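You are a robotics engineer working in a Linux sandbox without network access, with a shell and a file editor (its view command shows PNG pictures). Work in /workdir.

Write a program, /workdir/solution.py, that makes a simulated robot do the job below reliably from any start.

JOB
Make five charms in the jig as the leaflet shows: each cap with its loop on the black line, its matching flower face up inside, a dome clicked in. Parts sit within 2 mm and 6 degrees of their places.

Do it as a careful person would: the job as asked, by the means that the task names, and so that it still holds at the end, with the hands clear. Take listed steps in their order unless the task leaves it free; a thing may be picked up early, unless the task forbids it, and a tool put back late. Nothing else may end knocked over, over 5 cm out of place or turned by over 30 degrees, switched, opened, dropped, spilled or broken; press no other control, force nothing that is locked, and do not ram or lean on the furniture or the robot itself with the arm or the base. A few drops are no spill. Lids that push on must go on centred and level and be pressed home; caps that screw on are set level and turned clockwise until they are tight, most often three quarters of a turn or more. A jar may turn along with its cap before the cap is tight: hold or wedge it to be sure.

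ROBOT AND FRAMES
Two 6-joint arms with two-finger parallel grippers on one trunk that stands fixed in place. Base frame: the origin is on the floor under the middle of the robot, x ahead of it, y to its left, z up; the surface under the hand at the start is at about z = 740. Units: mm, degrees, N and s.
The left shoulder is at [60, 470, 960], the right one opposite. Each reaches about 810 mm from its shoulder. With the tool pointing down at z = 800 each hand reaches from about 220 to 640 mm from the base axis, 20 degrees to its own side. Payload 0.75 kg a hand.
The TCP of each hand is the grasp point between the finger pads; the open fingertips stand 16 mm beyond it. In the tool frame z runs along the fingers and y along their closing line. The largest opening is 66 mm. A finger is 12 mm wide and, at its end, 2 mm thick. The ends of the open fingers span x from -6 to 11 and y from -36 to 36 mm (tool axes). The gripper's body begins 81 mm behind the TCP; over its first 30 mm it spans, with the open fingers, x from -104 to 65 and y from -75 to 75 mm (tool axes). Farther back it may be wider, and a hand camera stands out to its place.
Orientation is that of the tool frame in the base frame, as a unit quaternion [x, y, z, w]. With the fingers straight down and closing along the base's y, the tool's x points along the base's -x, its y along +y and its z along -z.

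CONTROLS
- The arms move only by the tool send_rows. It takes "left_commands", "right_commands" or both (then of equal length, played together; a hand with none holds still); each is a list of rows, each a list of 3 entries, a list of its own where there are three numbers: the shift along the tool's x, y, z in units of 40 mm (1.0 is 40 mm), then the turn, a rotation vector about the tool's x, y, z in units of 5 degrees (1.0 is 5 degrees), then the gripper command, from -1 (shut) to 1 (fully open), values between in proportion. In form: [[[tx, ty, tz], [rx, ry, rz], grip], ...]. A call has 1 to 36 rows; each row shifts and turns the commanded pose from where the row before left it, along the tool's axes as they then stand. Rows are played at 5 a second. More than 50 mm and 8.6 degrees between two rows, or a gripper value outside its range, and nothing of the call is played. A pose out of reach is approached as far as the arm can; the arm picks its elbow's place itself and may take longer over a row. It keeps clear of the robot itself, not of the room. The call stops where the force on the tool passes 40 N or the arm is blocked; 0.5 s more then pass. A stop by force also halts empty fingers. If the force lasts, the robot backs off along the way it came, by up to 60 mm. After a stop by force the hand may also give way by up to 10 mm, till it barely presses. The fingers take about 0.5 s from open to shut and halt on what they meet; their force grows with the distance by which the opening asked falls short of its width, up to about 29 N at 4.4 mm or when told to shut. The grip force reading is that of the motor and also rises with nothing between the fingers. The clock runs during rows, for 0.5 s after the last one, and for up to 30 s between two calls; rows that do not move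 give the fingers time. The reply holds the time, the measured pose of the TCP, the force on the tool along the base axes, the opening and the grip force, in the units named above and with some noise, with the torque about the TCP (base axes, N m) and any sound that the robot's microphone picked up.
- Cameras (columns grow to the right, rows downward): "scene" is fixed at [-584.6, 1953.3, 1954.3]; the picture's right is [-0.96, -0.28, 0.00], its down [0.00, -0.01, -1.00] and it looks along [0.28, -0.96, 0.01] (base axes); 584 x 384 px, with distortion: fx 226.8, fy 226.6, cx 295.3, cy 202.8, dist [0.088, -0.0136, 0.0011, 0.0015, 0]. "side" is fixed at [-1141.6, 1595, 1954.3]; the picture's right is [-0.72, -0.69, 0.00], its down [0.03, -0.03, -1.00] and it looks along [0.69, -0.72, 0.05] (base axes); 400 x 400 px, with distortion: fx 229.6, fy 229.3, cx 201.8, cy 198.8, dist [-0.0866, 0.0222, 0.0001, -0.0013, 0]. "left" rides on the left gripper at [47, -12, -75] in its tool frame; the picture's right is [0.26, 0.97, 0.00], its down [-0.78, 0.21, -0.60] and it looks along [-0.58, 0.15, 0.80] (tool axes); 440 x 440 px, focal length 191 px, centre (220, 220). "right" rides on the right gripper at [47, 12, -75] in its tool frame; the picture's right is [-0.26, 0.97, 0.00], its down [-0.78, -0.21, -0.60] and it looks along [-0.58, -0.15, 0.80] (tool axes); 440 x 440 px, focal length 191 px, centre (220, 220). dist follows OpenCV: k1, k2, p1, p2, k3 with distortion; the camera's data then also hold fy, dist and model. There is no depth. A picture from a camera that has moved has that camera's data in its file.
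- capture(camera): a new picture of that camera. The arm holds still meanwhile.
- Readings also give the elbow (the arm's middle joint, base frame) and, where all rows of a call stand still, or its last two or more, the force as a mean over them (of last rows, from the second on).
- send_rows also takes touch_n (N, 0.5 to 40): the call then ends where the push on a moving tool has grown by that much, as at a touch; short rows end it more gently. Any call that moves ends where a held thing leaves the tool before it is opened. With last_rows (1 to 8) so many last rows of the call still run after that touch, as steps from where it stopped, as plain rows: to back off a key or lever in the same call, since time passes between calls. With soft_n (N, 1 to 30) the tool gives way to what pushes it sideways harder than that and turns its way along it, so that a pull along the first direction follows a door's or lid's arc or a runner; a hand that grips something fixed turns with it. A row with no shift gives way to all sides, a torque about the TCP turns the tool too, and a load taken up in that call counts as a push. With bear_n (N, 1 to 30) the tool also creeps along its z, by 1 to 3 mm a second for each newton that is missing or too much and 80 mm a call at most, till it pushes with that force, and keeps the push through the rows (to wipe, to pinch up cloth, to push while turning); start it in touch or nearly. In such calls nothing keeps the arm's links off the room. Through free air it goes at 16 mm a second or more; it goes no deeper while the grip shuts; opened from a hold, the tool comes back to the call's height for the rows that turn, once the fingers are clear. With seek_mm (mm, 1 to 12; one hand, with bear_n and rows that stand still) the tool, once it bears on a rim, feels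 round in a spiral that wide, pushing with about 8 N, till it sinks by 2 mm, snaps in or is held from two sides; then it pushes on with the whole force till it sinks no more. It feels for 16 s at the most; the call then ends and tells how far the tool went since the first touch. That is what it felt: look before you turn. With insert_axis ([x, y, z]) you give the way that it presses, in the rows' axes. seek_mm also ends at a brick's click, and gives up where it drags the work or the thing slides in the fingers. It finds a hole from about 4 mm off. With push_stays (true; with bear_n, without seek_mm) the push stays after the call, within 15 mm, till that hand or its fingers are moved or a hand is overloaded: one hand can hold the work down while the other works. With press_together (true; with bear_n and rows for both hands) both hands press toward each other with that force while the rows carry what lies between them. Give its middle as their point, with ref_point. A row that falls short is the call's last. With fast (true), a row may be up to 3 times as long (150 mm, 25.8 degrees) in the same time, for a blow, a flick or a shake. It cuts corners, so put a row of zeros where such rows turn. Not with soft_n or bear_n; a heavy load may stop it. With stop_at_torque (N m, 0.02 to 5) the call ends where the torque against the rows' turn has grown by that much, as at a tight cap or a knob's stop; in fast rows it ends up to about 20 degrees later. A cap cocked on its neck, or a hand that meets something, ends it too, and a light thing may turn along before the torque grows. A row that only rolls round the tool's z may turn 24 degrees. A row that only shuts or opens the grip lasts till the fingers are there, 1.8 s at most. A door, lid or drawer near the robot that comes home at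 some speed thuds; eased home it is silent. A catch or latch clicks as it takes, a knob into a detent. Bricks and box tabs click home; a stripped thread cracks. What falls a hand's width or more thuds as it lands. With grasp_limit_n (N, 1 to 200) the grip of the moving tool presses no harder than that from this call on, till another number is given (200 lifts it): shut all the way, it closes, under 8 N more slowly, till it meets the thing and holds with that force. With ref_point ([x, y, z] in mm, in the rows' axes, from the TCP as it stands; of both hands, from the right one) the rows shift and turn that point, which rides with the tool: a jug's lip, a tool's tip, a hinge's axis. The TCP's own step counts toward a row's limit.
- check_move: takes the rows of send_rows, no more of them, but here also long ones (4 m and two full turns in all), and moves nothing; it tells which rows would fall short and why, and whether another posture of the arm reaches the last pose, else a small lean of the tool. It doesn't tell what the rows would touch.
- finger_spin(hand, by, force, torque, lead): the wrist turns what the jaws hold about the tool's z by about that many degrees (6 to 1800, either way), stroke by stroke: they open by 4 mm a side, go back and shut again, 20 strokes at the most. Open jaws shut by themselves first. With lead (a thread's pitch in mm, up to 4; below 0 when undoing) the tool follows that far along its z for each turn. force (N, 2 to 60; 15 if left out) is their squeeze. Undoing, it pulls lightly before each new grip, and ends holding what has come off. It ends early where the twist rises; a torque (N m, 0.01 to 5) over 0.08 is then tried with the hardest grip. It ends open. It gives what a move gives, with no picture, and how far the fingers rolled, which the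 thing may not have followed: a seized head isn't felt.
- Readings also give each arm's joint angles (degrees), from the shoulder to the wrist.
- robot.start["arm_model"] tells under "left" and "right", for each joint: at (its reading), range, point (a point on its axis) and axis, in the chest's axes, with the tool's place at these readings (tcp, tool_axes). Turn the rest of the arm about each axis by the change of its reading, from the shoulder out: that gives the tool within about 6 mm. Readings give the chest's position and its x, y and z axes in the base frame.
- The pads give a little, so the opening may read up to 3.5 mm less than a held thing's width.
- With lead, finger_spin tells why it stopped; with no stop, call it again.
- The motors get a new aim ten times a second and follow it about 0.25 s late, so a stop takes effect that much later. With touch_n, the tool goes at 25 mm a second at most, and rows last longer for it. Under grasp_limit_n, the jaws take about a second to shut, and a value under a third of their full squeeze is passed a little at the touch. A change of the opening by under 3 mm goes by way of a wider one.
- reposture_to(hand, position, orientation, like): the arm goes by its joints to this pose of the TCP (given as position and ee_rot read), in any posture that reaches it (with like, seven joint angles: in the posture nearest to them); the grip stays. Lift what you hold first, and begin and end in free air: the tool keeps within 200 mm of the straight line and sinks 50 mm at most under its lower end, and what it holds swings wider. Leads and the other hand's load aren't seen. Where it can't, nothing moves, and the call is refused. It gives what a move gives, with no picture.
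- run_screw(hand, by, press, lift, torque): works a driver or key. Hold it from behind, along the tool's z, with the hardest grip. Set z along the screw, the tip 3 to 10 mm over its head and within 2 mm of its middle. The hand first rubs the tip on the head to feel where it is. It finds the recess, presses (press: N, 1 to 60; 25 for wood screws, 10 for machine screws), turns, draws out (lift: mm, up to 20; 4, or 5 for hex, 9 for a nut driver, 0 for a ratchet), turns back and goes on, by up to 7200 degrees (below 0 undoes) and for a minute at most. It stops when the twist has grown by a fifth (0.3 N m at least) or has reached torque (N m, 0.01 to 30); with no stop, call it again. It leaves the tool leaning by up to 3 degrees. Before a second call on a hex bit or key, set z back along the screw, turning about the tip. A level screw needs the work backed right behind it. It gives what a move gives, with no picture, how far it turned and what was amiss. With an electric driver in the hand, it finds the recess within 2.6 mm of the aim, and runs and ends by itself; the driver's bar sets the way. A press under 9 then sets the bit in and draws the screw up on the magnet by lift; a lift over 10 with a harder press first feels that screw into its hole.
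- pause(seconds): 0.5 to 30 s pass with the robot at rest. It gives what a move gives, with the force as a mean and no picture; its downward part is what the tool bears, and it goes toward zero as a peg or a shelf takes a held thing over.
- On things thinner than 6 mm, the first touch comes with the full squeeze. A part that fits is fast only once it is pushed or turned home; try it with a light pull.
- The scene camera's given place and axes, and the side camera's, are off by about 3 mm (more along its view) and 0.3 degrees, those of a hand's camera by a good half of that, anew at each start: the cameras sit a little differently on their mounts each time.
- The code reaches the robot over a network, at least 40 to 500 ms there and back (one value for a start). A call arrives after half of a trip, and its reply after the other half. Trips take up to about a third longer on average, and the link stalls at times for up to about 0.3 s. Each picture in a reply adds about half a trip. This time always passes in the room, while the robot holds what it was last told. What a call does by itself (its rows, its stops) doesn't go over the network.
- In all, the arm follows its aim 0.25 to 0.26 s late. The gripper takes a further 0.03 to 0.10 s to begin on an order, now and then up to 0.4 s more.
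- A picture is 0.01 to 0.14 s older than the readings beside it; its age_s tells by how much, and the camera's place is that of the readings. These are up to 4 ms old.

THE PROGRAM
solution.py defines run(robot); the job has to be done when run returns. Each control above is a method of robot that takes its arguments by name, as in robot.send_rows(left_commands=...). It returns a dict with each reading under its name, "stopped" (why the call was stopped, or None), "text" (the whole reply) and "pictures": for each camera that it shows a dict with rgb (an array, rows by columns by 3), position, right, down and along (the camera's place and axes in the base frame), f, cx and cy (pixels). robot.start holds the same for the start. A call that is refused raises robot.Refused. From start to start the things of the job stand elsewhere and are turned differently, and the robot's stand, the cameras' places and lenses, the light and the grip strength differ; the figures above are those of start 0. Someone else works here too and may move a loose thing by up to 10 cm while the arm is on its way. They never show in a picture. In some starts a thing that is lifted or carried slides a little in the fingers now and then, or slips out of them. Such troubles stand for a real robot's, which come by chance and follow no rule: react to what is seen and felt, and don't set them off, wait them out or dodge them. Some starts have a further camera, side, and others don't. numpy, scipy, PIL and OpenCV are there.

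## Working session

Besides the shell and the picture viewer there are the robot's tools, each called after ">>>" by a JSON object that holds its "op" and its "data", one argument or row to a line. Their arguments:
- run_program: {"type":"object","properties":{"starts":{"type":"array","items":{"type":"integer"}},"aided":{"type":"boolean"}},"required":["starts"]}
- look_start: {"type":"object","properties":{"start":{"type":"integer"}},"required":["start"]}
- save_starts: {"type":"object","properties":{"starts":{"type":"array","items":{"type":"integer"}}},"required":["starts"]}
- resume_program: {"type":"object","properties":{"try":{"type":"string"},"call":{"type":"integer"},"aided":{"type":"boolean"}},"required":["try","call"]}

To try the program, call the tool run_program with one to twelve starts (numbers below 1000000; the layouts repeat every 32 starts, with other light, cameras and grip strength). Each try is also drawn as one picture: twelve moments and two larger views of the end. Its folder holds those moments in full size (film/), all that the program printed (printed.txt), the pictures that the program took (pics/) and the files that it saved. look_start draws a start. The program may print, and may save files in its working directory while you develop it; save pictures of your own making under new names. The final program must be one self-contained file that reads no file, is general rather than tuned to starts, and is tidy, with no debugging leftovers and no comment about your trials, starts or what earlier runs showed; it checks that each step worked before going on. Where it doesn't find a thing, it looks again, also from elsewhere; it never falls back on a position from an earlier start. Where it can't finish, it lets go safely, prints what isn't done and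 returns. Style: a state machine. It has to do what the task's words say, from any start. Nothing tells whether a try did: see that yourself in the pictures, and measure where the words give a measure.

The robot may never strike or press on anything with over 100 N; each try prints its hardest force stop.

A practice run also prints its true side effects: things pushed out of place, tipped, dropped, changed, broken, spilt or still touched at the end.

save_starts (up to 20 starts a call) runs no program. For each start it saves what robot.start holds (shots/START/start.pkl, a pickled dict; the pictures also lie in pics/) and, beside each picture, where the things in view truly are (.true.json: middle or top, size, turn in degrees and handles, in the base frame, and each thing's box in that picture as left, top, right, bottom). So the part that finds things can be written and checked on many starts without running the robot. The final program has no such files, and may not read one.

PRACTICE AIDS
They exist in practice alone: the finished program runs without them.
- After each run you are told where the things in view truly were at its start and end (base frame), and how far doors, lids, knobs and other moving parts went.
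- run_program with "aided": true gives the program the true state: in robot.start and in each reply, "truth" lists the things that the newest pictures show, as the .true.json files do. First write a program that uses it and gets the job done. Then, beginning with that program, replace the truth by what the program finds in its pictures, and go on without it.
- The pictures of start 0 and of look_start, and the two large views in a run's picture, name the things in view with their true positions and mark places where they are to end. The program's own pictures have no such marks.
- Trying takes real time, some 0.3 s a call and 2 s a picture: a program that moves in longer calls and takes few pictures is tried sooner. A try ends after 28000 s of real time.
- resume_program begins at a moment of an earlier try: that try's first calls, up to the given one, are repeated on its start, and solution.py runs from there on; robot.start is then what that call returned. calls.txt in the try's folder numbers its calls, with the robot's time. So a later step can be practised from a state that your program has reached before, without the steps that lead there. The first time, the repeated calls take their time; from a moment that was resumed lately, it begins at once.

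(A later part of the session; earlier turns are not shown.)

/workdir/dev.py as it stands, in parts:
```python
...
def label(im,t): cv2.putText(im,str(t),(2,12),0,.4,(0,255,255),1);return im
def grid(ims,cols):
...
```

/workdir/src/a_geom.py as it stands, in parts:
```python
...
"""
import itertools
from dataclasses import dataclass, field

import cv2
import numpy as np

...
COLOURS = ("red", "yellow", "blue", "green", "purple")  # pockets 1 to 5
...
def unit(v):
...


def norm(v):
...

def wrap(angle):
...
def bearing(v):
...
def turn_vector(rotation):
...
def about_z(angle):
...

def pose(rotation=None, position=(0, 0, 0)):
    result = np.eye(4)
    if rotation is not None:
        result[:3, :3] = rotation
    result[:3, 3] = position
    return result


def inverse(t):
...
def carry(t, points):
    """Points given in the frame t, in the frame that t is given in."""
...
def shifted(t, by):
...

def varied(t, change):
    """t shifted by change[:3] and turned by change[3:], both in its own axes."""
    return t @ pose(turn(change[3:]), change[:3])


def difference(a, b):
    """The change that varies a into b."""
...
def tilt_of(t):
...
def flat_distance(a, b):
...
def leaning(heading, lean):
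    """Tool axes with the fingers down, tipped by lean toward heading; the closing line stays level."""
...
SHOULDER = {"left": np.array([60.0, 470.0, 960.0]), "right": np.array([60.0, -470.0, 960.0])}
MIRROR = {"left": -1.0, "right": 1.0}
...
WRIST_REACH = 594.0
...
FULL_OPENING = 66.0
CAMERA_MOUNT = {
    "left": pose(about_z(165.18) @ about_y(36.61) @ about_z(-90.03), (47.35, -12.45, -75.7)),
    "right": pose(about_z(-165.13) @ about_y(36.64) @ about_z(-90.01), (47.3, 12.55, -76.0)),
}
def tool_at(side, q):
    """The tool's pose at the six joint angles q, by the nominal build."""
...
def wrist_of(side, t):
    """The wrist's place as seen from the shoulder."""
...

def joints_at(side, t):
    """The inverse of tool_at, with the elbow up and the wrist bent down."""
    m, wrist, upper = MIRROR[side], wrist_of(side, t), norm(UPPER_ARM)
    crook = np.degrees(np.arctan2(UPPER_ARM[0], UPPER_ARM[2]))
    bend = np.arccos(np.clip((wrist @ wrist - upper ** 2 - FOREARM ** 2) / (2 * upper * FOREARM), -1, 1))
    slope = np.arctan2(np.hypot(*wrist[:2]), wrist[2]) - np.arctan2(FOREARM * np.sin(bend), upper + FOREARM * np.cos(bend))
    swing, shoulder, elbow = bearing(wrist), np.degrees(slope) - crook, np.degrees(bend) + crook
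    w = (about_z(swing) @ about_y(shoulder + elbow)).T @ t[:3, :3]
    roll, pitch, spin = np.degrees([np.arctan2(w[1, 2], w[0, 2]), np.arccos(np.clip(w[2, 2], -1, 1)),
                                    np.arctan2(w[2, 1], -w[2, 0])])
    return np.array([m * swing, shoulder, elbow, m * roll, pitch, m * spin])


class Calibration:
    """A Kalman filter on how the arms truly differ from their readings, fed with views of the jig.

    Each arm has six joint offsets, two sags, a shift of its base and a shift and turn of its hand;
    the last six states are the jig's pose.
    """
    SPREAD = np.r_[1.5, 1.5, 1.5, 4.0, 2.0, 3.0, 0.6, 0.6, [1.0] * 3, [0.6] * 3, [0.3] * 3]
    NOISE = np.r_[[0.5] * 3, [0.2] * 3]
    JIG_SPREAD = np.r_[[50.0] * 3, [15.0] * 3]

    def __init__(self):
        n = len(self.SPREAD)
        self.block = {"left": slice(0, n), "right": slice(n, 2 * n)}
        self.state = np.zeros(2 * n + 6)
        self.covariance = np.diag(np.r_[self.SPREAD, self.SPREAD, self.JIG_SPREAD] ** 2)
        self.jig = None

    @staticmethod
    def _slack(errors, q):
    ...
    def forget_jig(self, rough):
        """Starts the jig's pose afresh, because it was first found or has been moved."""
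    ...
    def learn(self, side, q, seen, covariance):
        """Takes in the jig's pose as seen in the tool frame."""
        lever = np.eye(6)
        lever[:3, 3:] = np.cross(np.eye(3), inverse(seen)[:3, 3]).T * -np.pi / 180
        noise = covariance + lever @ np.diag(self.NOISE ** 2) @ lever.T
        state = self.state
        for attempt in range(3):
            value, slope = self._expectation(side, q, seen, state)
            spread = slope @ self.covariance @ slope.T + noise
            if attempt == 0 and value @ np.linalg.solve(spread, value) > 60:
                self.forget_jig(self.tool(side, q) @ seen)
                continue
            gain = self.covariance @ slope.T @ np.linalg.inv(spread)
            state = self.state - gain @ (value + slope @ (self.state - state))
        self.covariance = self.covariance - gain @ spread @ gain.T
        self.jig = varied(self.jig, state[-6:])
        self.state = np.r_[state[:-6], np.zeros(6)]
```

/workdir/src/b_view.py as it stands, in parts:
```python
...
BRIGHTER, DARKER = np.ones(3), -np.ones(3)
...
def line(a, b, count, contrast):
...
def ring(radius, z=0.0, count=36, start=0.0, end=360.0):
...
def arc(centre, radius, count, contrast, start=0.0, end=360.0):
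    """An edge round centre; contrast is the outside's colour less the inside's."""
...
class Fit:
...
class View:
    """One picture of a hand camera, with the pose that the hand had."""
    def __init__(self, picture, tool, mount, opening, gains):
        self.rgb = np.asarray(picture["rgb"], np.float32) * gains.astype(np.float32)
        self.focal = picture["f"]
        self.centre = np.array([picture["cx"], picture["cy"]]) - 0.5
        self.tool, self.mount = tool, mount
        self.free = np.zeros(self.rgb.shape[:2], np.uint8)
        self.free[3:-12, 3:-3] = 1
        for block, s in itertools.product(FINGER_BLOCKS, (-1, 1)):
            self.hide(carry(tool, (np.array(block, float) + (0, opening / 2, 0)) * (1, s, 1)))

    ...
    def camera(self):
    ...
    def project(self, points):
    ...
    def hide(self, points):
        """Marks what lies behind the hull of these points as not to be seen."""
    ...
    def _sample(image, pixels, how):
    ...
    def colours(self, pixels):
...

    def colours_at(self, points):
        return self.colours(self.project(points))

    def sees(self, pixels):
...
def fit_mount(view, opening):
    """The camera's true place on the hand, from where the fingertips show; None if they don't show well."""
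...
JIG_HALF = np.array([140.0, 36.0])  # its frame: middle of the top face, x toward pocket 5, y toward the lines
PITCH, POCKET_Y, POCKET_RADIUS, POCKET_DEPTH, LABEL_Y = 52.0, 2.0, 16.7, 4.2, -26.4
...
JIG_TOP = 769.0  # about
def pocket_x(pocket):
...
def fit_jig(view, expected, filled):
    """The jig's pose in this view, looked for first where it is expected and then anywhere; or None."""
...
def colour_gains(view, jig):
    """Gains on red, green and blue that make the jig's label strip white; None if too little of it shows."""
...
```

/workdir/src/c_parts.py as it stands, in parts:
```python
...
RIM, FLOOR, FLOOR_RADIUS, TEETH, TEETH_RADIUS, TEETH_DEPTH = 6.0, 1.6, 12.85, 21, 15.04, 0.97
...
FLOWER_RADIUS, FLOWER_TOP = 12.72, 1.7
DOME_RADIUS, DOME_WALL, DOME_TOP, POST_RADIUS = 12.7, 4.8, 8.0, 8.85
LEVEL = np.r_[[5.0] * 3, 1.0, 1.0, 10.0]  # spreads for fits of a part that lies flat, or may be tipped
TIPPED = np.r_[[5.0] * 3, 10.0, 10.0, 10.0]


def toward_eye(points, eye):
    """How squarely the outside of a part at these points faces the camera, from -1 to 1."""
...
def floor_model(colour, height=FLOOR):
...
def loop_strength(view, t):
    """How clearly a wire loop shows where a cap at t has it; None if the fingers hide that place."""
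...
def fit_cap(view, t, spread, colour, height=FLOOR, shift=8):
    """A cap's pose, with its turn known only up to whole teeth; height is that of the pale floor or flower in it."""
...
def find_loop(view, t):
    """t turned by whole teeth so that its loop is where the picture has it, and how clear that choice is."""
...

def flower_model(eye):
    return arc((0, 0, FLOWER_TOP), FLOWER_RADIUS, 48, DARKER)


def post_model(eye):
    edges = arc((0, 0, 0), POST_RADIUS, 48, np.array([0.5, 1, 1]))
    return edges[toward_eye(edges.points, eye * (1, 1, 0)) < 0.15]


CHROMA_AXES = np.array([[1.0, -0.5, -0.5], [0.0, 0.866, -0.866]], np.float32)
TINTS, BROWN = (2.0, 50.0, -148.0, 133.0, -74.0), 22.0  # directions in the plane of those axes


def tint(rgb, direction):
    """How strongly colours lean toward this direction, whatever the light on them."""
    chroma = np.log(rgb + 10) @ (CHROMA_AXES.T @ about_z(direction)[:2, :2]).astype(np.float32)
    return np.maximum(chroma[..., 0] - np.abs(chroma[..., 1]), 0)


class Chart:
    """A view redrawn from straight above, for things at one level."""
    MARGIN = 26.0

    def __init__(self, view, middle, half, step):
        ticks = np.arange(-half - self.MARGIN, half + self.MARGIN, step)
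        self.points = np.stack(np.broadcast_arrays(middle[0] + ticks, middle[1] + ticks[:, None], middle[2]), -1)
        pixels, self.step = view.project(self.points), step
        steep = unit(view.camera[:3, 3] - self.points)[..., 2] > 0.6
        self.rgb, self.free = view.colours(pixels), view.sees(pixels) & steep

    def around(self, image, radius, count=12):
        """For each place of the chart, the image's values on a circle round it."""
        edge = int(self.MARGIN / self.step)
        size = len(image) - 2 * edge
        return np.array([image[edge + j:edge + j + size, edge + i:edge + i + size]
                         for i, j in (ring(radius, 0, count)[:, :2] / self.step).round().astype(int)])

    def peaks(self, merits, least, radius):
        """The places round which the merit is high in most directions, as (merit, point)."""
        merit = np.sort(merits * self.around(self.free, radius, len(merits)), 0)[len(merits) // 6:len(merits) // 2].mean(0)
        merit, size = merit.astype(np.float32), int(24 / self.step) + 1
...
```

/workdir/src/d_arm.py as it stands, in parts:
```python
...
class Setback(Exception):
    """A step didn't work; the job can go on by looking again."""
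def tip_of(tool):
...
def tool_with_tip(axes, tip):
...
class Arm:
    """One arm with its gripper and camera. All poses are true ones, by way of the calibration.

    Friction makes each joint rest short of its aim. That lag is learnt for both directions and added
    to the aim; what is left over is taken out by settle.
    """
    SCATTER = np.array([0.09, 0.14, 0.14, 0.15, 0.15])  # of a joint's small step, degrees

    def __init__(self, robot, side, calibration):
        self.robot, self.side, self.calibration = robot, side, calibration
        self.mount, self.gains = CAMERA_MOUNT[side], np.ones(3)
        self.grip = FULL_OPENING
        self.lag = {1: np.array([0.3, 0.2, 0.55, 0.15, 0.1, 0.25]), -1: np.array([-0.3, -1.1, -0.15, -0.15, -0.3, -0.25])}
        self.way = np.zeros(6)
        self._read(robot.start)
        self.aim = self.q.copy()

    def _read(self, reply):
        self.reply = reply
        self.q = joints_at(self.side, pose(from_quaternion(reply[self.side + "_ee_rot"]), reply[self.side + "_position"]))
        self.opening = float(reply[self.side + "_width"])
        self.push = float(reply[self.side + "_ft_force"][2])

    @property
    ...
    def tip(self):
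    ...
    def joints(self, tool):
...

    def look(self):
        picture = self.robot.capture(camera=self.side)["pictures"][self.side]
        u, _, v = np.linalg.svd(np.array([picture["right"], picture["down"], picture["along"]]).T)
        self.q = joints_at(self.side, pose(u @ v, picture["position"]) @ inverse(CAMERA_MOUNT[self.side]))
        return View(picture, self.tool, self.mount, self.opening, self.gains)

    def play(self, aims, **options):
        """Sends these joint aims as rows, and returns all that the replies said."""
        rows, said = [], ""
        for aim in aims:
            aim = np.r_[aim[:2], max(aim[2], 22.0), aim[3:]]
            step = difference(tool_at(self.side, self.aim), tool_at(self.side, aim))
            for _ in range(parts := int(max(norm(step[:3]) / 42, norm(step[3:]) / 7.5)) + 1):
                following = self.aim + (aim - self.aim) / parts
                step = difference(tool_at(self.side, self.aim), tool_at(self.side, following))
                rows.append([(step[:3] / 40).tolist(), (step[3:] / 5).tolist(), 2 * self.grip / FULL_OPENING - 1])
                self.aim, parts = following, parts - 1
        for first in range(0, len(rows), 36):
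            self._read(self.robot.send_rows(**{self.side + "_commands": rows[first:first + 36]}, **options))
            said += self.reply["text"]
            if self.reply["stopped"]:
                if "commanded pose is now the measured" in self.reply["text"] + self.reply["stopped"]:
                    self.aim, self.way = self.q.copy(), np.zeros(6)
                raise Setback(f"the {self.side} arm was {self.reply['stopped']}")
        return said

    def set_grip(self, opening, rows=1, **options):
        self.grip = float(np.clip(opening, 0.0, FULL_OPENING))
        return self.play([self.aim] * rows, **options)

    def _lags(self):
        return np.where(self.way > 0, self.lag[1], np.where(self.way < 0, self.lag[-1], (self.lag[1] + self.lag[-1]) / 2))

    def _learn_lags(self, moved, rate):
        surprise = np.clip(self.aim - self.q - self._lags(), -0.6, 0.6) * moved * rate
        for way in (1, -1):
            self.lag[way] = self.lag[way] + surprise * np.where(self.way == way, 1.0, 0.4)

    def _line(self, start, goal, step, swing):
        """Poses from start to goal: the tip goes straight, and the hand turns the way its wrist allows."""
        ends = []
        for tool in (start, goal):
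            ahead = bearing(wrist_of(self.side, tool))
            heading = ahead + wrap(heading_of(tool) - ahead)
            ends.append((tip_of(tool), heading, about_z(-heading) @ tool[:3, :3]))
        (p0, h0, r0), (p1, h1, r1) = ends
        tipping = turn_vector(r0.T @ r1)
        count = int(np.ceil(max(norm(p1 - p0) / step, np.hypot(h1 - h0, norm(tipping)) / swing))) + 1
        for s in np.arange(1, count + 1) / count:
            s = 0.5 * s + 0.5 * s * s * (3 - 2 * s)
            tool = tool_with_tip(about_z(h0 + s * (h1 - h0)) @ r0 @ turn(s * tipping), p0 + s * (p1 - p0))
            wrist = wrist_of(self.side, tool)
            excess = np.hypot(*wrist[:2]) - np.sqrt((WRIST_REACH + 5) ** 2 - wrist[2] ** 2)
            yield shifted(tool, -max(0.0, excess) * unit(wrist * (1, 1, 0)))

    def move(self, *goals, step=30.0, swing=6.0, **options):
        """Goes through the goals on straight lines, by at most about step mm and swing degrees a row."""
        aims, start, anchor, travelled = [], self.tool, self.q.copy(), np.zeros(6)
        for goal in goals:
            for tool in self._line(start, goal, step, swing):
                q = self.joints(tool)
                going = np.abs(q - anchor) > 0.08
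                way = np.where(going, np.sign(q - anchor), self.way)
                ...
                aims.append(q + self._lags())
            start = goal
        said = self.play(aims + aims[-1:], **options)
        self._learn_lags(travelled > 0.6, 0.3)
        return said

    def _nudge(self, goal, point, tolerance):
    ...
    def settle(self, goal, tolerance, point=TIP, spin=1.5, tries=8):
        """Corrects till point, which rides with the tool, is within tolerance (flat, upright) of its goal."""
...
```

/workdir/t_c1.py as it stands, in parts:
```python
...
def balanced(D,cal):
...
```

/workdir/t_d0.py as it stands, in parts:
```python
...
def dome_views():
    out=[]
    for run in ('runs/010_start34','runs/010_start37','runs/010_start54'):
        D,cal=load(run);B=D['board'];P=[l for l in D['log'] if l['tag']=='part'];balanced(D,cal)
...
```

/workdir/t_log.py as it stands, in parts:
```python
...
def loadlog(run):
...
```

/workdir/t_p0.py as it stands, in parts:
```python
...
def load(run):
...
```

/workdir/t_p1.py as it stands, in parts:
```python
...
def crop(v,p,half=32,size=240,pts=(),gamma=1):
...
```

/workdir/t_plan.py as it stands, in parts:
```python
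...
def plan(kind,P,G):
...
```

View /workdir/v/a.png

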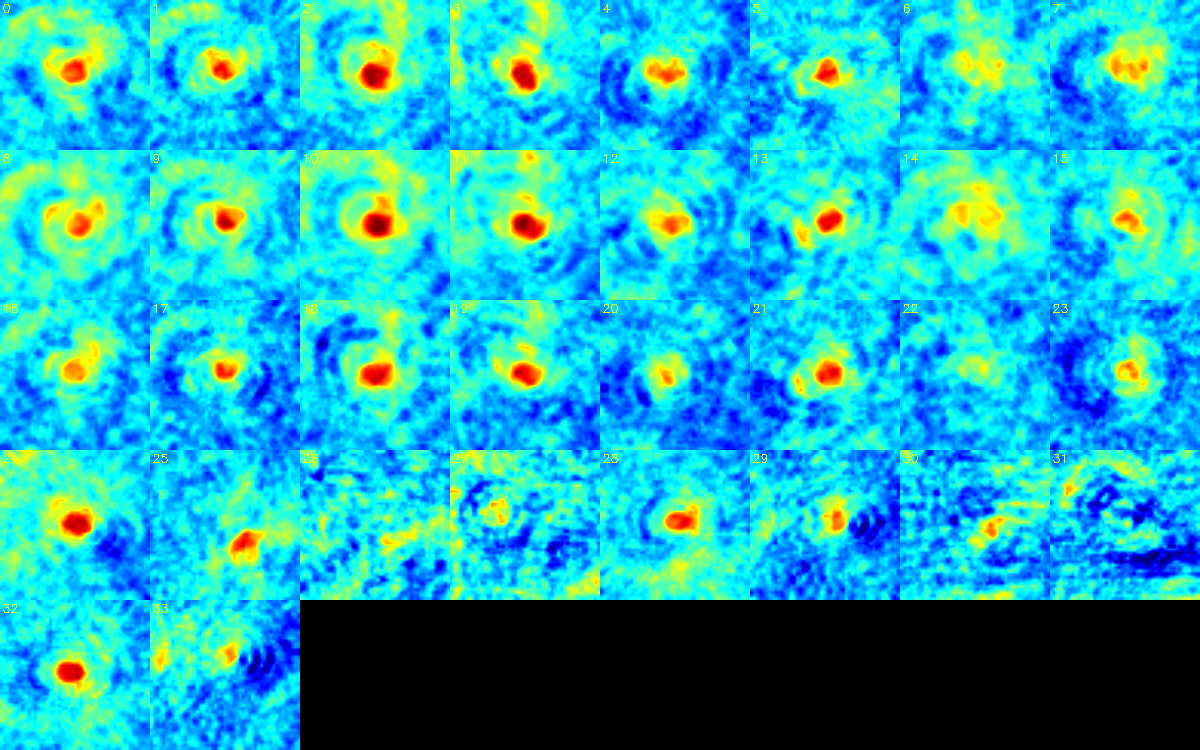

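```bash
cd /workdir && python3 - <<'EOF'
import re
s=open('src/c_parts.py').read()
head=s[:s.index('def flower_model(eye):')]
head=head.replace('''LEVEL = np.r_[[5.0] * 3, 1.0, 1.0, 10.0]  # spreads for fits of a part that lies flat, or may be tipped
TIPPED = np.r_[[5.0] * 3, 10.0, 10.0, 10.0]
''','''POST_HEIGHT = 8.0
LEVEL = np.r_[5.0, 5.0, 8.0, 1.0, 1.0, 10.0]  # spreads for fits: a part that lies flat,
TIPPED = np.r_[5.0, 5.0, 5.0, 10.0, 10.0, 10.0]  # one that may be tipped,
HELD = np.r_[1.0, 1.0, 1.0, 2.0, 2.0, 10.0]  # one that sits in the fingers as it was taken,
SEATED = np.r_[2.0, 2.0, 0.3, 0.5, 0.5, 10.0]  # and one that rests in the jig


@dataclass(frozen=True)
class Kind:
    name: str
    width: float  # across the fingers
    waist: float  # height at which it is held
    toe: float  # height to which the fingers' lowest corner reaches
    seat: float  # height of its place over the pocket's floor
    squeeze: float  # N


CAP = Kind("cap", 31.5, 5.8, 2.8, 0.0, 12.0)
FLOWER = Kind("flower", 25.4, 0.85, -1.4, FLOOR, 6.0)
DOME = Kind("dome", 25.4, 3.4, 0.8, FLOOR + FLOWER_TOP, 12.0)


@dataclass(eq=False)
class Part:
    kind: Kind
    colour: int  # None for a dome
    pose: np.ndarray
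    merit: float = 0.0  # how clearly it was seen
    footing: float = -POST_HEIGHT  # height of the surface round it, in its own frame
    lining: float = FLOOR  # height of the pale floor or flower in a cap

    @property
    def place(self):
        return self.pose[:3, 3]
''')
tail='''def flower_model(eye):
    return arc((0, 0, FLOWER_TOP), FLOWER_RADIUS, 48, DARKER)


def post_model(eye):
    edges = arc((0, 0, 0), POST_RADIUS, 48, np.array([0.5, 1, 1]))
    return edges[toward_eye(edges.points, eye * (1, 1, 0)) < 0.15]


def dome_merit(view, t, shifts, count=36):
    """How well the outline of a clear dome shows at t, shifted by each of these in its own axes.

    The outline may be brighter or darker than what is behind it, so only its roughness counts,
    against that of the background just outside.
    """
    spokes, eyes = ring(DOME_RADIUS, 0, count), view.eye(t) - shifts
    far = unit(eyes) @ spokes.T < DOME_RADIUS ** 2 / np.linalg.norm(eyes, axis=1, keepdims=True)
    points = shifts[:, None] + spokes + far[..., None] * (0, 0, DOME_WALL)
    pixels = view.project(carry(t, points))
    along = unit(view.project(carry(t, points + 0.01 * np.cross((0, 0, 1), spokes))) - pixels)
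    outward = along[..., ::-1] * (-1, 1)
    deep, inner, a, b, c = (sum(view.shades(pixels + d * outward + k * along) for k in (-1.2, 0, 1.2)) / 3
                            for d in (-1.6, -0.3, 1.2, 2.7, 4.2))
    slope = (c - a) / 3
    rough = np.maximum(np.abs(inner - a + 1.5 * slope), np.abs(deep - a + 2.8 * slope))
    calm = 1.5 * np.abs(a - 2 * b + c)
    seen = view.sees(pixels + 2 * outward) & view.sees(pixels - outward)
    return (seen * (rough - calm) / (rough + calm + 0.03)).sum(1) / np.maximum(seen.sum(1), count / 2)


def fit_dome(view, t, spread):
    """A dome's pose from its outline alone; only its place is fitted."""
    ray = view.eye(t) / view.eye(t)[2]
    across = np.arange(-1, 1.01, 0.08) * 2.5 * min(spread[0], 2.4)
    shifts = np.array([(x, y, 0) + z * ray for z in np.linspace(-2, 2, 9) * min(spread[2], 4) for x in across for y in across])
    merit = dome_merit(view, t, shifts)
    weight = 40 * merit - 0.5 * np.square(shifts / spread[:3]).sum(1)
    best = int(np.argmax(weight))
    weight = np.exp(weight - weight[best])
    return Fit(t @ pose(None, weight @ shifts / weight.sum()), float(merit[best]), 0, None)


def refit(view, part, spread, shift=6):
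    """The part's pose in this view, starting from where it is thought to be; None if it doesn't show there."""
    if part.kind is CAP:
        fit, least = fit_cap(view, part.pose, spread, part.colour, part.lining, shift), 0.72
    elif part.kind is FLOWER:
        fit, least = view.fit(flower_model, part.pose, spread, shift, (3, 2, 1.5, 1.5)), 0.65
    elif part.footing < 0:
        fit, least = view.fit(post_model, part.pose, spread, shift, (3, 2, 1.5, 1.5)), 0.85
    else:
        fit, least = fit_dome(view, part.pose, spread), 0.36
    return fit.pose if fit.support > least else None


# ---------------------------------------------------------------------------- spotting parts

CHROMA_AXES = np.array([[1.0, -0.5, -0.5], [0.0, 0.866, -0.866]])
TINTS, BROWN = (2.0, 50.0, -148.0, 133.0, -74.0), 22.0  # directions in the plane of those axes


def tint(rgb, direction):
    """How strongly colours lean toward this direction, whatever the light on them."""
    chroma = np.log(rgb + 10) @ (CHROMA_AXES.T @ about_z(direction)[:2, :2]).astype(np.float32)
    return np.maximum(chroma[..., 0] - np.abs(chroma[..., 1]), 0)


def colours_round(view, t, radius, z, count=16):
    return view.colours_at(carry(t, ring(radius, z, count)))


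class Chart:
    """A view redrawn from straight above, for things at one level."""
    MARGIN = 18  # cells
    CELL = 1.5

    def __init__(self, view, level):
        eye = view.camera[:3, 3]
        half = 1.25 * (eye[2] - level) + self.MARGIN * self.CELL
        ticks = np.arange(-half, half, self.CELL)
        self.points = np.stack(np.broadcast_arrays(eye[0] + ticks, eye[1] + ticks[:, None], level), -1)
        pixels = view.project(self.points)
        self.rgb, self.free = view.colours(pixels), view.sees(pixels) & (unit(eye - self.points)[..., 2] > 0.6)

    def around(self, image, radius, count=12):
        """For each cell of the chart, the image's values on a circle round it."""
        size = len(image) - 2 * self.MARGIN
        corners = self.MARGIN + (ring(radius, 0, count)[:, :2] / self.CELL).round().astype(int)
        return np.array([image[j:j + size, i:i + size] for i, j in corners])

    def peaks(self, merits, least):
        """The places round which the merit is high in most directions, as (merit, point)."""
        merit = np.sort(merits * self.around(self.free, 14), 0)[2:6].mean(0).astype(np.float32)
        top = (merit > least) & (merit == cv2.dilate(merit, np.ones((17, 17))))
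        return zip(merit[top], self.around(self.points, 0, 1)[0][top])


def looks_right(view, part):
    """Whether the colours in and round a fitted part are those of its kind."""
    def light(radius, z):
        return np.median(colours_round(view, part.pose, radius, z).mean(1))
    if part.kind is CAP:
        wall = np.median(tint(colours_round(view, part.pose, 14.2, RIM - 1), TINTS[part.colour]))
        return wall > 0.12 and light(11.5, part.lining) > 1.35 * light(14.2, RIM - 1)
    if part.kind is FLOWER:
        return np.median(tint(colours_round(view, part.pose, 5.5, FLOWER_TOP), TINTS[part.colour])) > 0.28
    post = np.linalg.norm(np.log(colours_round(view, part.pose, 5.0, 0) + 10) @ CHROMA_AXES.T, axis=1)
    brown, beside = (tint(colours_round(view, part.pose, radius, 0), BROWN) for radius in (5.0, 17.0))
    return np.sort(brown)[2] > np.sort(beside)[-4] + 0.06 and np.sort(post)[-3] < 0.55 and light(5, 0) < 1.1 * light(17, 0)


def spot_parts(view, level):
    """The caps, the flowers and the domes on posts that this view shows at about that level."""
    chart, found = Chart(view, level), []

    def consider(kind, colour, height, peaks):
        for merit, point in peaks:
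            part = Part(kind, colour, pose(None, point - (0, 0, height)), float(merit))
            part.pose = refit(view, part, LEVEL, 4)
            if part.pose is not None and looks_right(view, part):
                found.append(part)

    for colour, direction in enumerate(TINTS):
        shade = tint(chart.rgb, direction)
        wall, middle = np.max([chart.around(shade, r) for r in (12, 14, 16.5)], 0), chart.around(shade, 5.5)
        consider(CAP, colour, 4.0, chart.peaks(wall - np.maximum(middle, chart.around(shade, 22)), 0.09))
        consider(FLOWER, colour, FLOWER_TOP, chart.peaks(middle - chart.around(shade, 16), 0.25))
    brown = tint(chart.rgb, BROWN)
    consider(DOME, None, 0.0, chart.peaks(chart.around(brown, 4) - chart.around(brown, 14), 0.1))
    return found


def spot_loose_domes(view, point, levels):
    """Domes that lie on a surface within 70 mm of point, the clearest first."""
    ticks = np.arange(-70, 70.1, 1.0)
    shifts = np.stack(np.broadcast_arrays(ticks, ticks[:, None], 0.0), -1)
    found = []
    for level in levels:
        t = pose(None, (point[0], point[1], level))
        merit = dome_merit(view, t, shifts.reshape(-1, 3), 24).reshape(len(ticks), -1).astype(np.float32)
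        merit *= merit == cv2.dilate(merit, np.ones((15, 15)))
        for best in np.argsort(-merit, axis=None)[:3]:
            fit = fit_dome(view, shifted(t, shifts.reshape(-1, 3)[best]), np.r_[1.0, 1.0, 2.0])
            if fit.support > 0.42:
                found.append(Part(DOME, None, fit.pose, fit.support, 0.0))
    return sorted(found, key=lambda part: -part.merit)
'''
open('src/c_parts.py','w').write(head+tail)
s=open('src/b_view.py').read()
s=s.replace('''        self.focal = picture["f"]
''','''        self.shade = np.log(self.rgb.mean(-1) + 10)
        self.focal = picture["f"]
''').replace('''    def colours_at(self, points):''','''    def shades(self, pixels):
        return self._sample(self.shade, pixels, cv2.INTER_LINEAR)

    def colours_at(self, points):''')
open('src/b_view.py','w').write(s)
EOF
cat > t_c2.py <<'EOF'
exec(open('t_d0.py').read().split("\nif __"+"name__")[0])
ims=[]
for run in ('runs/010_start34','runs/010_start37','runs/010_start54'):
    D,cal=load(run);B=np.array(D['board'][:2]);balanced(D,cal)
    tr=[('cap',COLOURS.index(n),B+p[:2]) for n,p in CAPS.items()]+[('flower',COLOURS.index(n),B+p) for n,p in DISCS.items()]+[('dome',None,B+p) for p in DOMES]
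    good={};bad=[];miss=[];t0=time.time()
    for n,l in enumerate(D['log']):
        v=l['view'];S=spot_parts(v,757);hit=set()
        for p in S:
            d=[norm(p.place[:2]-t[2]) if t[:2]==(p.kind.name,p.colour) else 99 for t in tr];k=int(np.argmin(d))
            if d[k]<22: good.setdefault(p.kind.name,[]).append((p.merit,p.place[2]));hit.add(k)
            else: bad.append((n,p.kind.name,p.colour,round(p.merit,2)));ims.append(label(fix(crop(v,p.place,32,130),130),f'BAD {p.kind.name} {p.colour}'))
        for k,t in enumerate(tr):
            P=np.r_[t[2],757]
            if k not in hit and v.sees(v.project(P+ring(20))).all() and unit(v.camera[:3,3]-P)[2]>.7: miss.append((n,t[0],t[1],int(v.camera[2,3])));ims.append(label(fix(crop(v,P,32,130),130),f'{t[0]} {t[1]} {v.camera[2,3]:.0f}'))
    print(run,(time.time()-t0)/len(D['log']))
    for k,g in good.items(): g=np.array(g);print(' ',k,len(g),'merit',np.percentile(g[:,0],[0,10,50]),'z',np.percentile(g[:,1],[0,10,50,90,100]))
    print(' miss',len(miss),miss[:8]);print(' bad',len(bad),bad[:8])
if ims: cv2.imwrite('v/a.png',grid(ims[:70],10))
EOF
python3 t_c2.py
```

```text
runs/010_start34 0.10603559704927298
  cap 32 merit [0.09 0.14 0.34] z [752.33 754.32 755.35 755.96 756.18]
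  flower 52 merit [0.37 0.47 0.65] z [755.36 755.66 757.1  758.99 759.94]
  dome 30 merit [0.21 0.22 0.28] z [755.17 755.58 756.68 757.66 760.37]
 miss 3 [(0, 'cap', 1, 1041), (0, 'cap', 3, 1041), (0, 'cap', 4, 1041)]
 bad 5 [(57, 'cap', 1, 0.14), (59, 'cap', 0, 0.1), (59, 'cap', 1, 0.09), (64, 'cap', 0, 0.11), (64, 'cap', 1, 0.12)]
runs/010_start37 0.09267306786317092
  cap 37 merit [0.09 0.12 0.27] z [750.98 752.47 753.49 754.25 755.37]
  flower 37 merit [0.27 0.36 0.67] z [753.38 754.51 756.14 758.1  759.  ]
  dome 35 merit [0.11 0.17 0.25] z [753.89 755.48 756.73 758.39 761.47]
 miss 2 [(0, 'cap', 3, 1039), (99, 'dome', None, 852)]
 bad 1 [(60, 'cap', 1, 0.09)]
runs/010_start54 0.09659115167764518
  cap 28 merit [0.11 0.13 0.21] z [748.63 750.72 751.23 752.15 753.82]
  flower 50 merit [0.26 0.39 0.6 ] z [752.39 753.   754.68 757.57 758.46]
  dome 39 merit [0.1  0.25 0.3 ] z [755.47 756.13 757.16 758.22 759.39]
 miss 4 [(0, 'cap', 3, 1037), (0, 'cap', 4, 1037), (40, 'cap', 4, 882), (44, 'cap', 2, 893)]
 bad 1 [(1, 'cap', 1, 0.09)]
```

View /workdir/v/a.png

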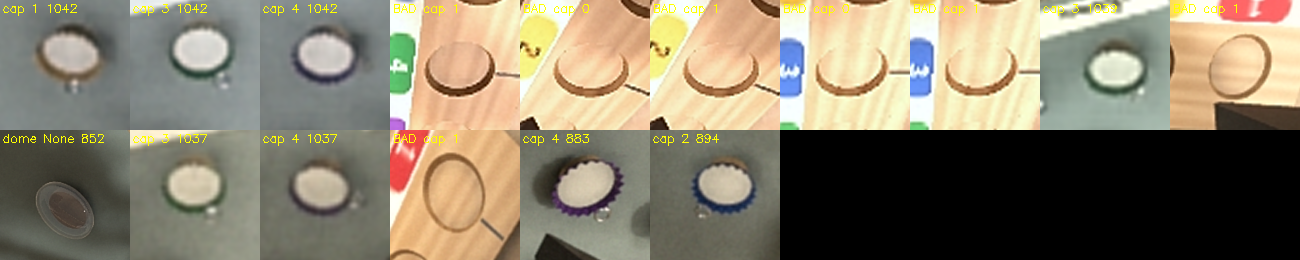

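```bash
cd /workdir && python3 - <<'EOF'
s=open('src/c_parts.py').read()
a=s.index('CHROMA_AXES =');b=s.index('def spot_loose_domes')
s=s[:a]+'''CHROMA_AXES = np.array([1.0, -0.5 + 0.866j, -0.5 - 0.866j], np.complex64)
TINTS, BROWN = (2.0, 50.0, -148.0, 133.0, -74.0), 22.0  # directions of chroma


def chroma(rgb):
    """Hue and saturation as a complex number, whatever the strength of the light."""
    return np.log(rgb + 10) @ CHROMA_AXES


def tint(chromas, direction):
    """How strongly colours lean toward this direction and no other."""
    turned = chromas * np.complex64(np.exp(-1j * np.radians(direction)))
    return np.maximum(turned.real - np.abs(turned.imag), 0)


def colours_round(view, t, radius, z):
    return view.colours_at(carry(t, ring(radius, z, 16)))


class Chart:
    """A view's chroma redrawn from straight above, for things at one level."""
    MARGIN = 18  # cells
    CELL = 1.5

    def __init__(self, view, level):
        eye = view.camera[:3, 3]
        half = 1.25 * (eye[2] - level) + self.MARGIN * self.CELL
        ticks = np.arange(-half, half, self.CELL)
        self.points = np.stack(np.broadcast_arrays(eye[0] + ticks, eye[1] + ticks[:, None], level), -1)
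        pixels = view.project(self.points)
        self.chroma = chroma(view.colours(pixels))
        self.free = view.sees(pixels) & (unit(eye - self.points)[..., 2] > 0.6)

    def _around(self, image, radius, count=12):
        size = len(image) - 2 * self.MARGIN
        corners = self.MARGIN + (ring(radius, 0, count)[:, :2] / self.CELL).round().astype(int)
        return np.array([image[j:j + size, i:i + size] for i, j in corners])

    def around(self, radius):
        """For each cell, the chroma on a circle round it."""
        return self._around(self.chroma, radius)

    def peaks(self, merits, least):
        """The places round which the merit is high in most directions, as (merit, point)."""
        merit = np.sort(merits * self._around(self.free, 14), 0)[2:7].mean(0).astype(np.float32)
        top = (merit > least) & (merit == cv2.dilate(merit, np.ones((17, 17))))
        return zip(merit[top], self._around(self.points, 0, 1)[0][top])


def shows_flower(view, t, colour):
    """Whether a flower of this colour lies face up at t."""
    return np.median(tint(chroma(colours_round(view, t, 5.5, FLOWER_TOP)), TINTS[colour])) > 0.28


def looks_right(view, part):
    """Whether the colours in and round a fitted part are those of its kind."""
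    if part.kind is FLOWER:
        return shows_flower(view, part.pose, part.colour)
    if part.kind is CAP:
        floor, wall = (colours_round(view, part.pose, *at) for at in ((11.5, part.lining), (14.2, RIM - 1)))
        coloured = np.median(tint(chroma(wall) - chroma(floor), TINTS[part.colour])) > 0.12
        return coloured and np.median(np.abs(chroma(floor))) < 0.36 and np.median(floor) > 1.35 * np.median(wall)
    post, beside = (colours_round(view, part.pose, radius, 0) for radius in (5.0, 17.0))
    brown = np.sort(tint(chroma(post), BROWN))[2] > np.sort(tint(chroma(beside), BROWN))[-4] + 0.06
    return brown and np.sort(np.abs(chroma(post)))[-3] < 0.55 and np.median(post) < 1.1 * np.median(beside)


def spot_parts(view, level):
    """The caps, the flowers and the domes on posts that this view shows at about that level."""
    chart, found = Chart(view, level), []

    def consider(kind, colour, height, peaks):
        for merit, point in peaks:
            part = Part(kind, colour, pose(None, point - (0, 0, height)), float(merit))
            part.pose = refit(view, part, LEVEL, 4)
            if part.pose is not None and looks_right(view, part):
                found.append(part)

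    middle, beside = chart.around(5.5), chart.around(16)
    walls, outside = [chart.around(r) - middle for r in (12, 14, 16.5)], chart.around(22) - middle
    for colour, direction in enumerate(TINTS):
        wall = np.max([tint(wall, direction) for wall in walls], 0) - tint(outside, direction)
        consider(CAP, colour, 4.0, chart.peaks(wall * (np.abs(middle) < 0.4), 0.12))
        consider(FLOWER, colour, FLOWER_TOP, chart.peaks(tint(middle, direction) - tint(beside, direction), 0.25))
    consider(DOME, None, 0.0, chart.peaks(tint(chart.around(4), BROWN) - tint(beside, BROWN), 0.1))
    return found


'''+s[b:]
open('src/c_parts.py','w').write(s)
EOF
python3 t_c2.py
```

```text
runs/010_start34 0.17818745970726013
  cap 31 merit [0.12 0.19 0.39] z [752.02 754.27 755.34 755.88 756.18]
  flower 53 merit [0.33 0.49 0.65] z [755.36 755.66 757.09 758.95 759.94]
  dome 34 merit [0.1  0.22 0.29] z [754.72 755.3  756.31 757.64 763.14]
 miss 3 [(0, 'cap', 1, 1041), (0, 'cap', 3, 1041), (0, 'cap', 4, 1041)]
 bad 3 [(57, 'cap', 1, 0.18), (58, 'cap', 0, 0.17), (64, 'cap', 1, 0.15)]
runs/010_start37 0.17535170224996713
  cap 32 merit [0.15 0.21 0.36] z [750.98 752.36 753.39 754.01 754.76]
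  flower 37 merit [0.29 0.37 0.68] z [753.38 754.51 756.14 758.13 759.  ]
  dome 34 merit [0.14 0.17 0.25] z [753.59 755.28 756.42 757.91 761.52]
 miss 1 [(0, 'cap', 3, 1039)]
 bad 0 []
runs/010_start54 0.18797001013389
  cap 32 merit [0.17 0.18 0.3 ] z [748.63 750.7  751.22 751.62 753.24]
  flower 51 merit [0.27 0.41 0.64] z [752.39 753.   754.72 757.58 758.46]
  dome 41 merit [0.12 0.25 0.31] z [754.97 755.78 756.68 757.8  758.71]
 miss 3 [(0, 'cap', 1, 1037), (0, 'cap', 3, 1037), (0, 'cap', 4, 1037)]
 bad 0 []
```

```bash
cd /workdir && cat t_k2.py; cat runs/014_start38/printed.txt | cut -c1-220 | sed -n 1,50p; tail -5 runs/011_start38/calls.txt | cut -c1-400
```

```text
exec(open('t_k.py').read().split("\nif __"+"name__")[0])
S=pickle.load(open(sys.argv[1]+'/spy.pkl','rb'))
for i,l in enumerate(S):
    if l['what']=='rows': print(i,l['tag'][:8].ljust(8),'lag',l['aim']-l['q'],'tau',jac(l['side'],l['q']).T@np.r_[l['f'],l['tq']],'tip',tip_of(l['tool'])-tip_of(tool_at(l['side'],l['aim'])))
every row is in reach
left hand would fall short: row 1 (row 1: the arm is stretched; short by 458.0 mm and 0.0 degrees; no clear posture reaches the last pose from here)
time: 1.9
left_position: [300.8, 327.3, 910.2]
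left_ee_rot: [0.258, 0.966, 0.002, -0.008]
left_ft_force: [4.1, -4.6, -0.6]
left_ft_torque: [-0.02, 0.06, 0.13]
left_width: 65.9
left_grasp_force: 0.1
left_joint angles: [30.6, -6.2, 0.0, 127.3, 0.0, 60.0, 0.7]
left_elbow: [82.9, 456.1, 1264.9]
right_position: [350.6, -227.5, 1016.1]
right_ee_rot: [-0.002, 1.0, -0.007, -0.007]
right_ft_force: [-0.8, -1.4, -0.6]
right_ft_torque: [0.12, -0.05, 0.07]
right_width: 65.9
right_grasp_force: 0.1
right_joint angles: [39.9, 4.9, 0.0, 92.4, -0.1, 83.9, 39.6]
right_elbow: [125.2, -415.9, 1254.0]
chest position: [0.1, -0.1, 960.0]
chest axes: [[1.0, 0.0, 0.0], [0.0, 1.0, 0.0], [0.0, 0.0, 1.0]]
head pan, tilt: [2.2, 47.2]
324 407.4 s capture
325 409.2 s send_rows
326 410.7 s send_rows
327 410.8 s capture
328 413.2 s send_rows
```

```bash
cd /workdir && python3 - <<'EOF'
s=open('src/a_geom.py').read()
s=s.replace('''import itertools
from dataclasses import dataclass, field
''','''import itertools
from collections import Counter
from dataclasses import dataclass, replace
from enum import Enum, auto
''')
s=s.replace('''def pose(rotation=None''','''def to_quaternion(rotation):
    vector = turn_vector(rotation)
    half = np.radians(norm(vector)) / 2
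    return np.r_[unit(vector) * np.sin(half), np.cos(half)]


def pose(rotation=None''')
s=s.replace('''def varied(t, change):''','''def above(t, height):
    return shifted(t, (0, 0, height))


def varied(t, change):''')
s=s.replace('''def joints_at(side, t):''','''def within_reach(side, t, reach):
    """t, drawn level toward the shoulder as far as is needed to keep the wrist within reach."""
    wrist = wrist_of(side, t)
    excess = np.hypot(*wrist[:2]) - np.sqrt(reach ** 2 - wrist[2] ** 2)
    return shifted(t, -max(0.0, excess) * unit(wrist * (1, 1, 0)))


def joints_at(side, t):''')
s=s.replace('''        noise = covariance + lever @ np.diag(self.NOISE ** 2) @ lever.T
        state = self.state
''','''        noise = covariance + lever @ np.diag(self.NOISE ** 2) @ lever.T
        self.covariance[-6:, -6:] += np.diag(self.JIG_DRIFT ** 2)
        state = self.state
''').replace('''    JIG_SPREAD = np.r_[[50.0] * 3, [15.0] * 3]
''','''    JIG_SPREAD = np.r_[[50.0] * 3, [15.0] * 3]
    JIG_DRIFT = np.r_[0.1, 0.1, 0.02, 0.02, 0.02, 0.05]
''')
open('src/a_geom.py','w').write(s)

s=open('src/d_arm.py').read()
s=s.replace('''    SCATTER = np.array([0.09, 0.14, 0.14, 0.15, 0.15])  # of a joint's small step, degrees
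''','''    SCATTER = np.array([0.09, 0.14, 0.14, 0.15, 0.15])  # of a joint's small step, degrees
    STIFFNESS = np.array([80.0, 230.0, 150.0, 30.0, 70.0, 12.0])  # N m per radian
''')
s=s.replace('''        self.mount, self.gains = CAMERA_MOUNT[side], np.ones(3)
        self.grip = FULL_OPENING
''','''        self.mount, self.gains = None, np.ones(3)
        self.grip = FULL_OPENING
        self.sounds = []
''').replace('''        self.way = np.zeros(6)
        self._read(robot.start)''','''        self.way, self.lessons = np.zeros(6), {1: np.zeros(6), -1: np.zeros(6)}
        self._read(robot.start)''').replace('''        self.reply = reply
''','').replace('''        self.push = float(reply[self.side + "_ft_force"][2])
''','''        self.sounds += [line for line in reply["text"].splitlines() if line.startswith("heard")]
''')
a=s.index('    def look(self):');b=s.index('    def _lags(self):')
s=s[:a]+'''    def look(self):
        picture = self.robot.capture(camera=self.side)["pictures"][self.side]
        u, _, v = np.linalg.svd(np.array([picture["right"], picture["down"], picture["along"]]).T)
        self.q = joints_at(self.side, pose(u @ v, picture["position"]) @ inverse(CAMERA_MOUNT[self.side]))
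        view = View(picture, self.tool, CAMERA_MOUNT[self.side], self.opening, self.gains)
        if self.mount is None:
            self.mount = fit_mount(view, self.opening)
        return view if self.mount is None else View(picture, self.tool, self.mount, self.opening, self.gains)

    def reposture(self, tool):
        """Goes to a pose in free air by the joints. Unlike rows, this also fixes what the commanded pose is."""
        aim = self.joints(tool) + self._lags()
        asked = tool_at(self.side, aim)
        self._read(self.robot.reposture_to(hand=self.side, position=asked[:3, 3].tolist(),
                                           orientation=to_quaternion(asked).tolist(), like=np.insert(aim, 2, 0).tolist()))
        self.aim, self.way = aim, np.zeros(6)

    def play(self, aims, **options):
        """Sends these joint aims as rows."""
        rows, reached = [], []
        for aim in aims:
            aim = np.r_[aim[:2], max(aim[2], 22.0), aim[3:]]
            step = difference(tool_at(self.side, self.aim), tool_at(self.side, aim))
            for parts in range(int(max(norm(step[:3]) / 42, norm(step[3:]) / 7.5)) + 1, 0, -1):
                following = self.aim + (aim - self.aim) / parts
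                step = difference(tool_at(self.side, self.aim), tool_at(self.side, following))
                rows.append([(step[:3] / 40).tolist(), (step[3:] / 5).tolist(), 2 * self.grip / FULL_OPENING - 1])
                self.aim = following
        for first in range(0, len(rows), 36):
            reply = self.robot.send_rows(**{self.side + "_commands": rows[first:first + 36]}, **options)
            self._read(reply)
            if reply["stopped"]:
                self.way = np.zeros(6)
                self.aim = self.q + (0 if "now the measured" in reply["text"] + reply["stopped"] else self._lags())
                raise Setback(f"the {self.side} arm was {reply['stopped']}")

    def set_grip(self, opening, **options):
        self.grip = float(np.clip(opening, 0.0, FULL_OPENING))
        self.play([self.aim], **options)

'''.replace("rows, reached = [], []","rows = []")+s[b:]
a=s.index('    def _learn_lags');b=s.index('    def _line')
s=s[:a]+'''    def _learn_lags(self, moved, rate):
        surprise = self.aim - self.q - self._lags()
        for way in (1, -1):
            taught, fresh = moved * np.where(self.way == way, 1.0, 0.4), 1 / (1 + self.lessons[way])
            self.lag[way] = self.lag[way] + taught * np.maximum(rate, fresh) * np.clip(surprise, -0.6 - fresh, 0.6 + fresh)
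            self.lessons[way] += moved * (self.way == way)

'''+s[b:]
s=s.replace('''            wrist = wrist_of(self.side, tool)
            excess = np.hypot(*wrist[:2]) - np.sqrt((WRIST_REACH + 5) ** 2 - wrist[2] ** 2)
            yield shifted(tool, -max(0.0, excess) * unit(wrist * (1, 1, 0)))
''','''            yield within_reach(self.side, tool, WRIST_REACH + 3)
''')
s=s.replace('step=30.0, swing=6.0, **options):','step=30.0, swing=6.0):').replace('''        said = self.play(aims + aims[-1:], **options)
        self._learn_lags(travelled > 0.6, 0.3)
        return said
''','''        self.play(aims + aims[-1:])
        self._learn_lags(travelled > 0.6, 0.3)

    def travel(self, goal, level):
        """Goes to the goal with the tip no lower than level on the way, unless the goal is right beside it."""
        if flat_distance(self.tip, tip_of(goal)) < 15 and norm(difference(self.tool, goal)[3:]) < 15:
            self.move(goal, step=15.0)
        else:
            self.move(*(above(t, level - tip_of(t)[2]) for t in (self.tool, goal) if tip_of(t)[2] < level - 1), goal)

    def _slopes(self, point):
        """How a point that rides with the tool moves with each joint, in mm per degree."""
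        return np.array([carry(self.calibration.tool(self.side, self.q + 0.01 * e), point) - carry(self.tool, point)
                         for e in np.eye(6)]).T / 0.01

    def pushes(self, point, direction, forces):
        """Presses ever harder, yielding after each force. The aims are those that load the soft joints
        as such a force at point does, so that the point doesn't wander sideways."""
        slopes, start, aim = self._slopes(point), carry(self.tool, point), self.aim.copy()
        per_newton = direction @ slopes * np.degrees(1) ** 2 / 1000 / self.STIFFNESS
        for force in forces:
            moved = carry(self.tool, point) - start
            aside = moved - (moved @ direction) * direction
            aim[:3] -= 0.7 * np.linalg.solve(slopes[:, :3], aside)
            self.play([aim + force * per_newton] * 2)
            yield (carry(self.tool, point) - start) @ direction
''')
open('src/d_arm.py','w').write(s.rstrip()+'\n')
EOF
cat > src/d_plan.py <<'EOF'


# ---------------------------------------------------------------------------- choosing grips

FINGER_FACE = np.array([(-6.4, 0, 0.6), (-1.3, 0, 15.6), (9.0, 0, 15.6), (11.4, 0, 0.6)])
FINGER_CORNERS = np.array([(9, 0, 15.6), (-1.3, 0, 15.6), (9, 2, 15.6), (-1.3, 2, 15.6), (10.5, 6, 7), (-4, 5, 7),
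                           (12, 10, -2), (-7, 8, -2), (16.5, 26, -28), (-16, 20, -28), (25, 30, -48)])
BODY_CORNERS = np.array([(x, y, -81.0) for x in (-104, -20, 65) for y in (-75, -38, 0, 38, 75)])
LEANS = np.array([-18, -12, -6, 0, 6, 12, 18, 24, 29, 34, 38, 42])
HEADINGS = np.arange(0, 360, 10)
SPARE = 12.0  # how much wider than a part the fingers open beside it
TABLE = 740.0  # about


def grip_on(waist, toe, heading, lean):
    """The tool's pose in a part's frame: the fingers' faces cross the waist right beside the part's middle."""
    axes = leaning(heading, lean)
    heights = FINGER_FACE @ axes[2]
    heights += toe - waist - heights.min()
    crossings = [a + (b - a) * ha / (ha - hb) for a, b, ha, hb in zip(FINGER_FACE, FINGER_FACE[1:], heights, heights[1:])
                 if ha * hb < 0]
    return pose(axes, (0, 0, waist) - axes @ np.mean(crossings, 0))


def hand_points(opening):
    fingers = FINGER_CORNERS + (0, opening / 2, 0)
    return np.vstack([fingers, fingers * (1, -1, 1), BODY_CORNERS])


def strain(side, tool):
    """How awkward a pose is for the arm; infinite where it should not be asked for."""
    reach, q = norm(wrist_of(side, tool)), joints_at(side, tool)
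    if reach > WRIST_REACH or not 20 < q[4] < 118 or abs(q[5]) > 162 or tool[2, 2] > -0.64 or tool[2, 0] > 0.42:
        return np.inf
    return (max(0.0, reach - 540) / 5 + max(0.0, reach - 574) / 2 + max(0.0, 30 - q[4]) + max(0.0, abs(q[5]) - 145) / 2
            + (q[5] / 110) ** 2 + (q[3] / 25) ** 2)


def jig_distance(jig, points):
    local = carry(inverse(jig), points)
    return np.linalg.norm(np.maximum(np.c_[np.abs(local[:, :2]) - JIG_HALF, local[:, 2]], 0), axis=1)


def crowding(part, tool, jig, others):
    """The cost of having the open hand near the jig or other parts, or one finger lower than the other."""
    points, gap = carry(tool, hand_points(part.kind.width + SPARE)), 10.0
    if jig_distance(jig, [part.place])[0] > 5 and part.place[2] < carry(jig, (*carry(inverse(jig), part.place)[:2], -6))[2]:
        gap = min(gap, jig_distance(jig, points).min())
    for other in others:
        beside = np.linalg.norm(points[:, :2] - other[:2], axis=1) - 16
        gap = min(gap, np.hypot(np.maximum(beside, 0), np.maximum(points[:, 2] - other[2] - 7, 0)).min())
    askew = 0.0 if jig_distance(jig, [part.place])[0] <= 5 else np.degrees(abs(tool[2, 1]))
    return max(0.0, 7 - gap) ** 2 + askew


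def viewpoint(side, point, distance, swing=0.0, lean=None):
    """A pose from which the hand's camera sees point, with the tip about that distance from it."""
    if lean is None:
        lean = np.clip((flat_distance(point, SHOULDER[side]) - 520) / 4.5, 0, 32)
    axes = leaning(bearing(point - SHOULDER[side]) + swing, lean)
    return within_reach(side, tool_with_tip(axes, point - distance * axes[:, 2]), 565.0)


class Routes:
    """The costs of all ways of bringing a part to its seat: at once, or by way of a spot on the table,
    where it is put down and taken anew. Tables run over arm, lean and heading."""

    def __init__(self, part, seat, spots):
        self.part, self.seat, kind = part, seat, part.kind
        self.grips = np.array([[grip_on(kind.waist, max(kind.toe, part.footing), heading, lean) for heading in HEADINGS]
                               for lean in LEANS])
        self.handling = np.abs(LEANS)[:, None] / 3 + (LEANS[:, None] < 0) + 0.0 * HEADINGS
        self.seating = self._strains(seat)
        if kind is CAP:
            self.handling[:, np.abs(np.cos(np.radians(HEADINGS))) > 0.7] = np.inf  # the loop would be between the pads
        else:
            self.seating[:] = self.seating.min(2, keepdims=True)
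        self.relays, self.relaying = [], np.full_like(self.seating, np.inf)
        for spot in spots:
            table = self._strains(pose(None, spot))
            for k, heading in enumerate(HEADINGS):
                there = np.roll(table, -k, 2)
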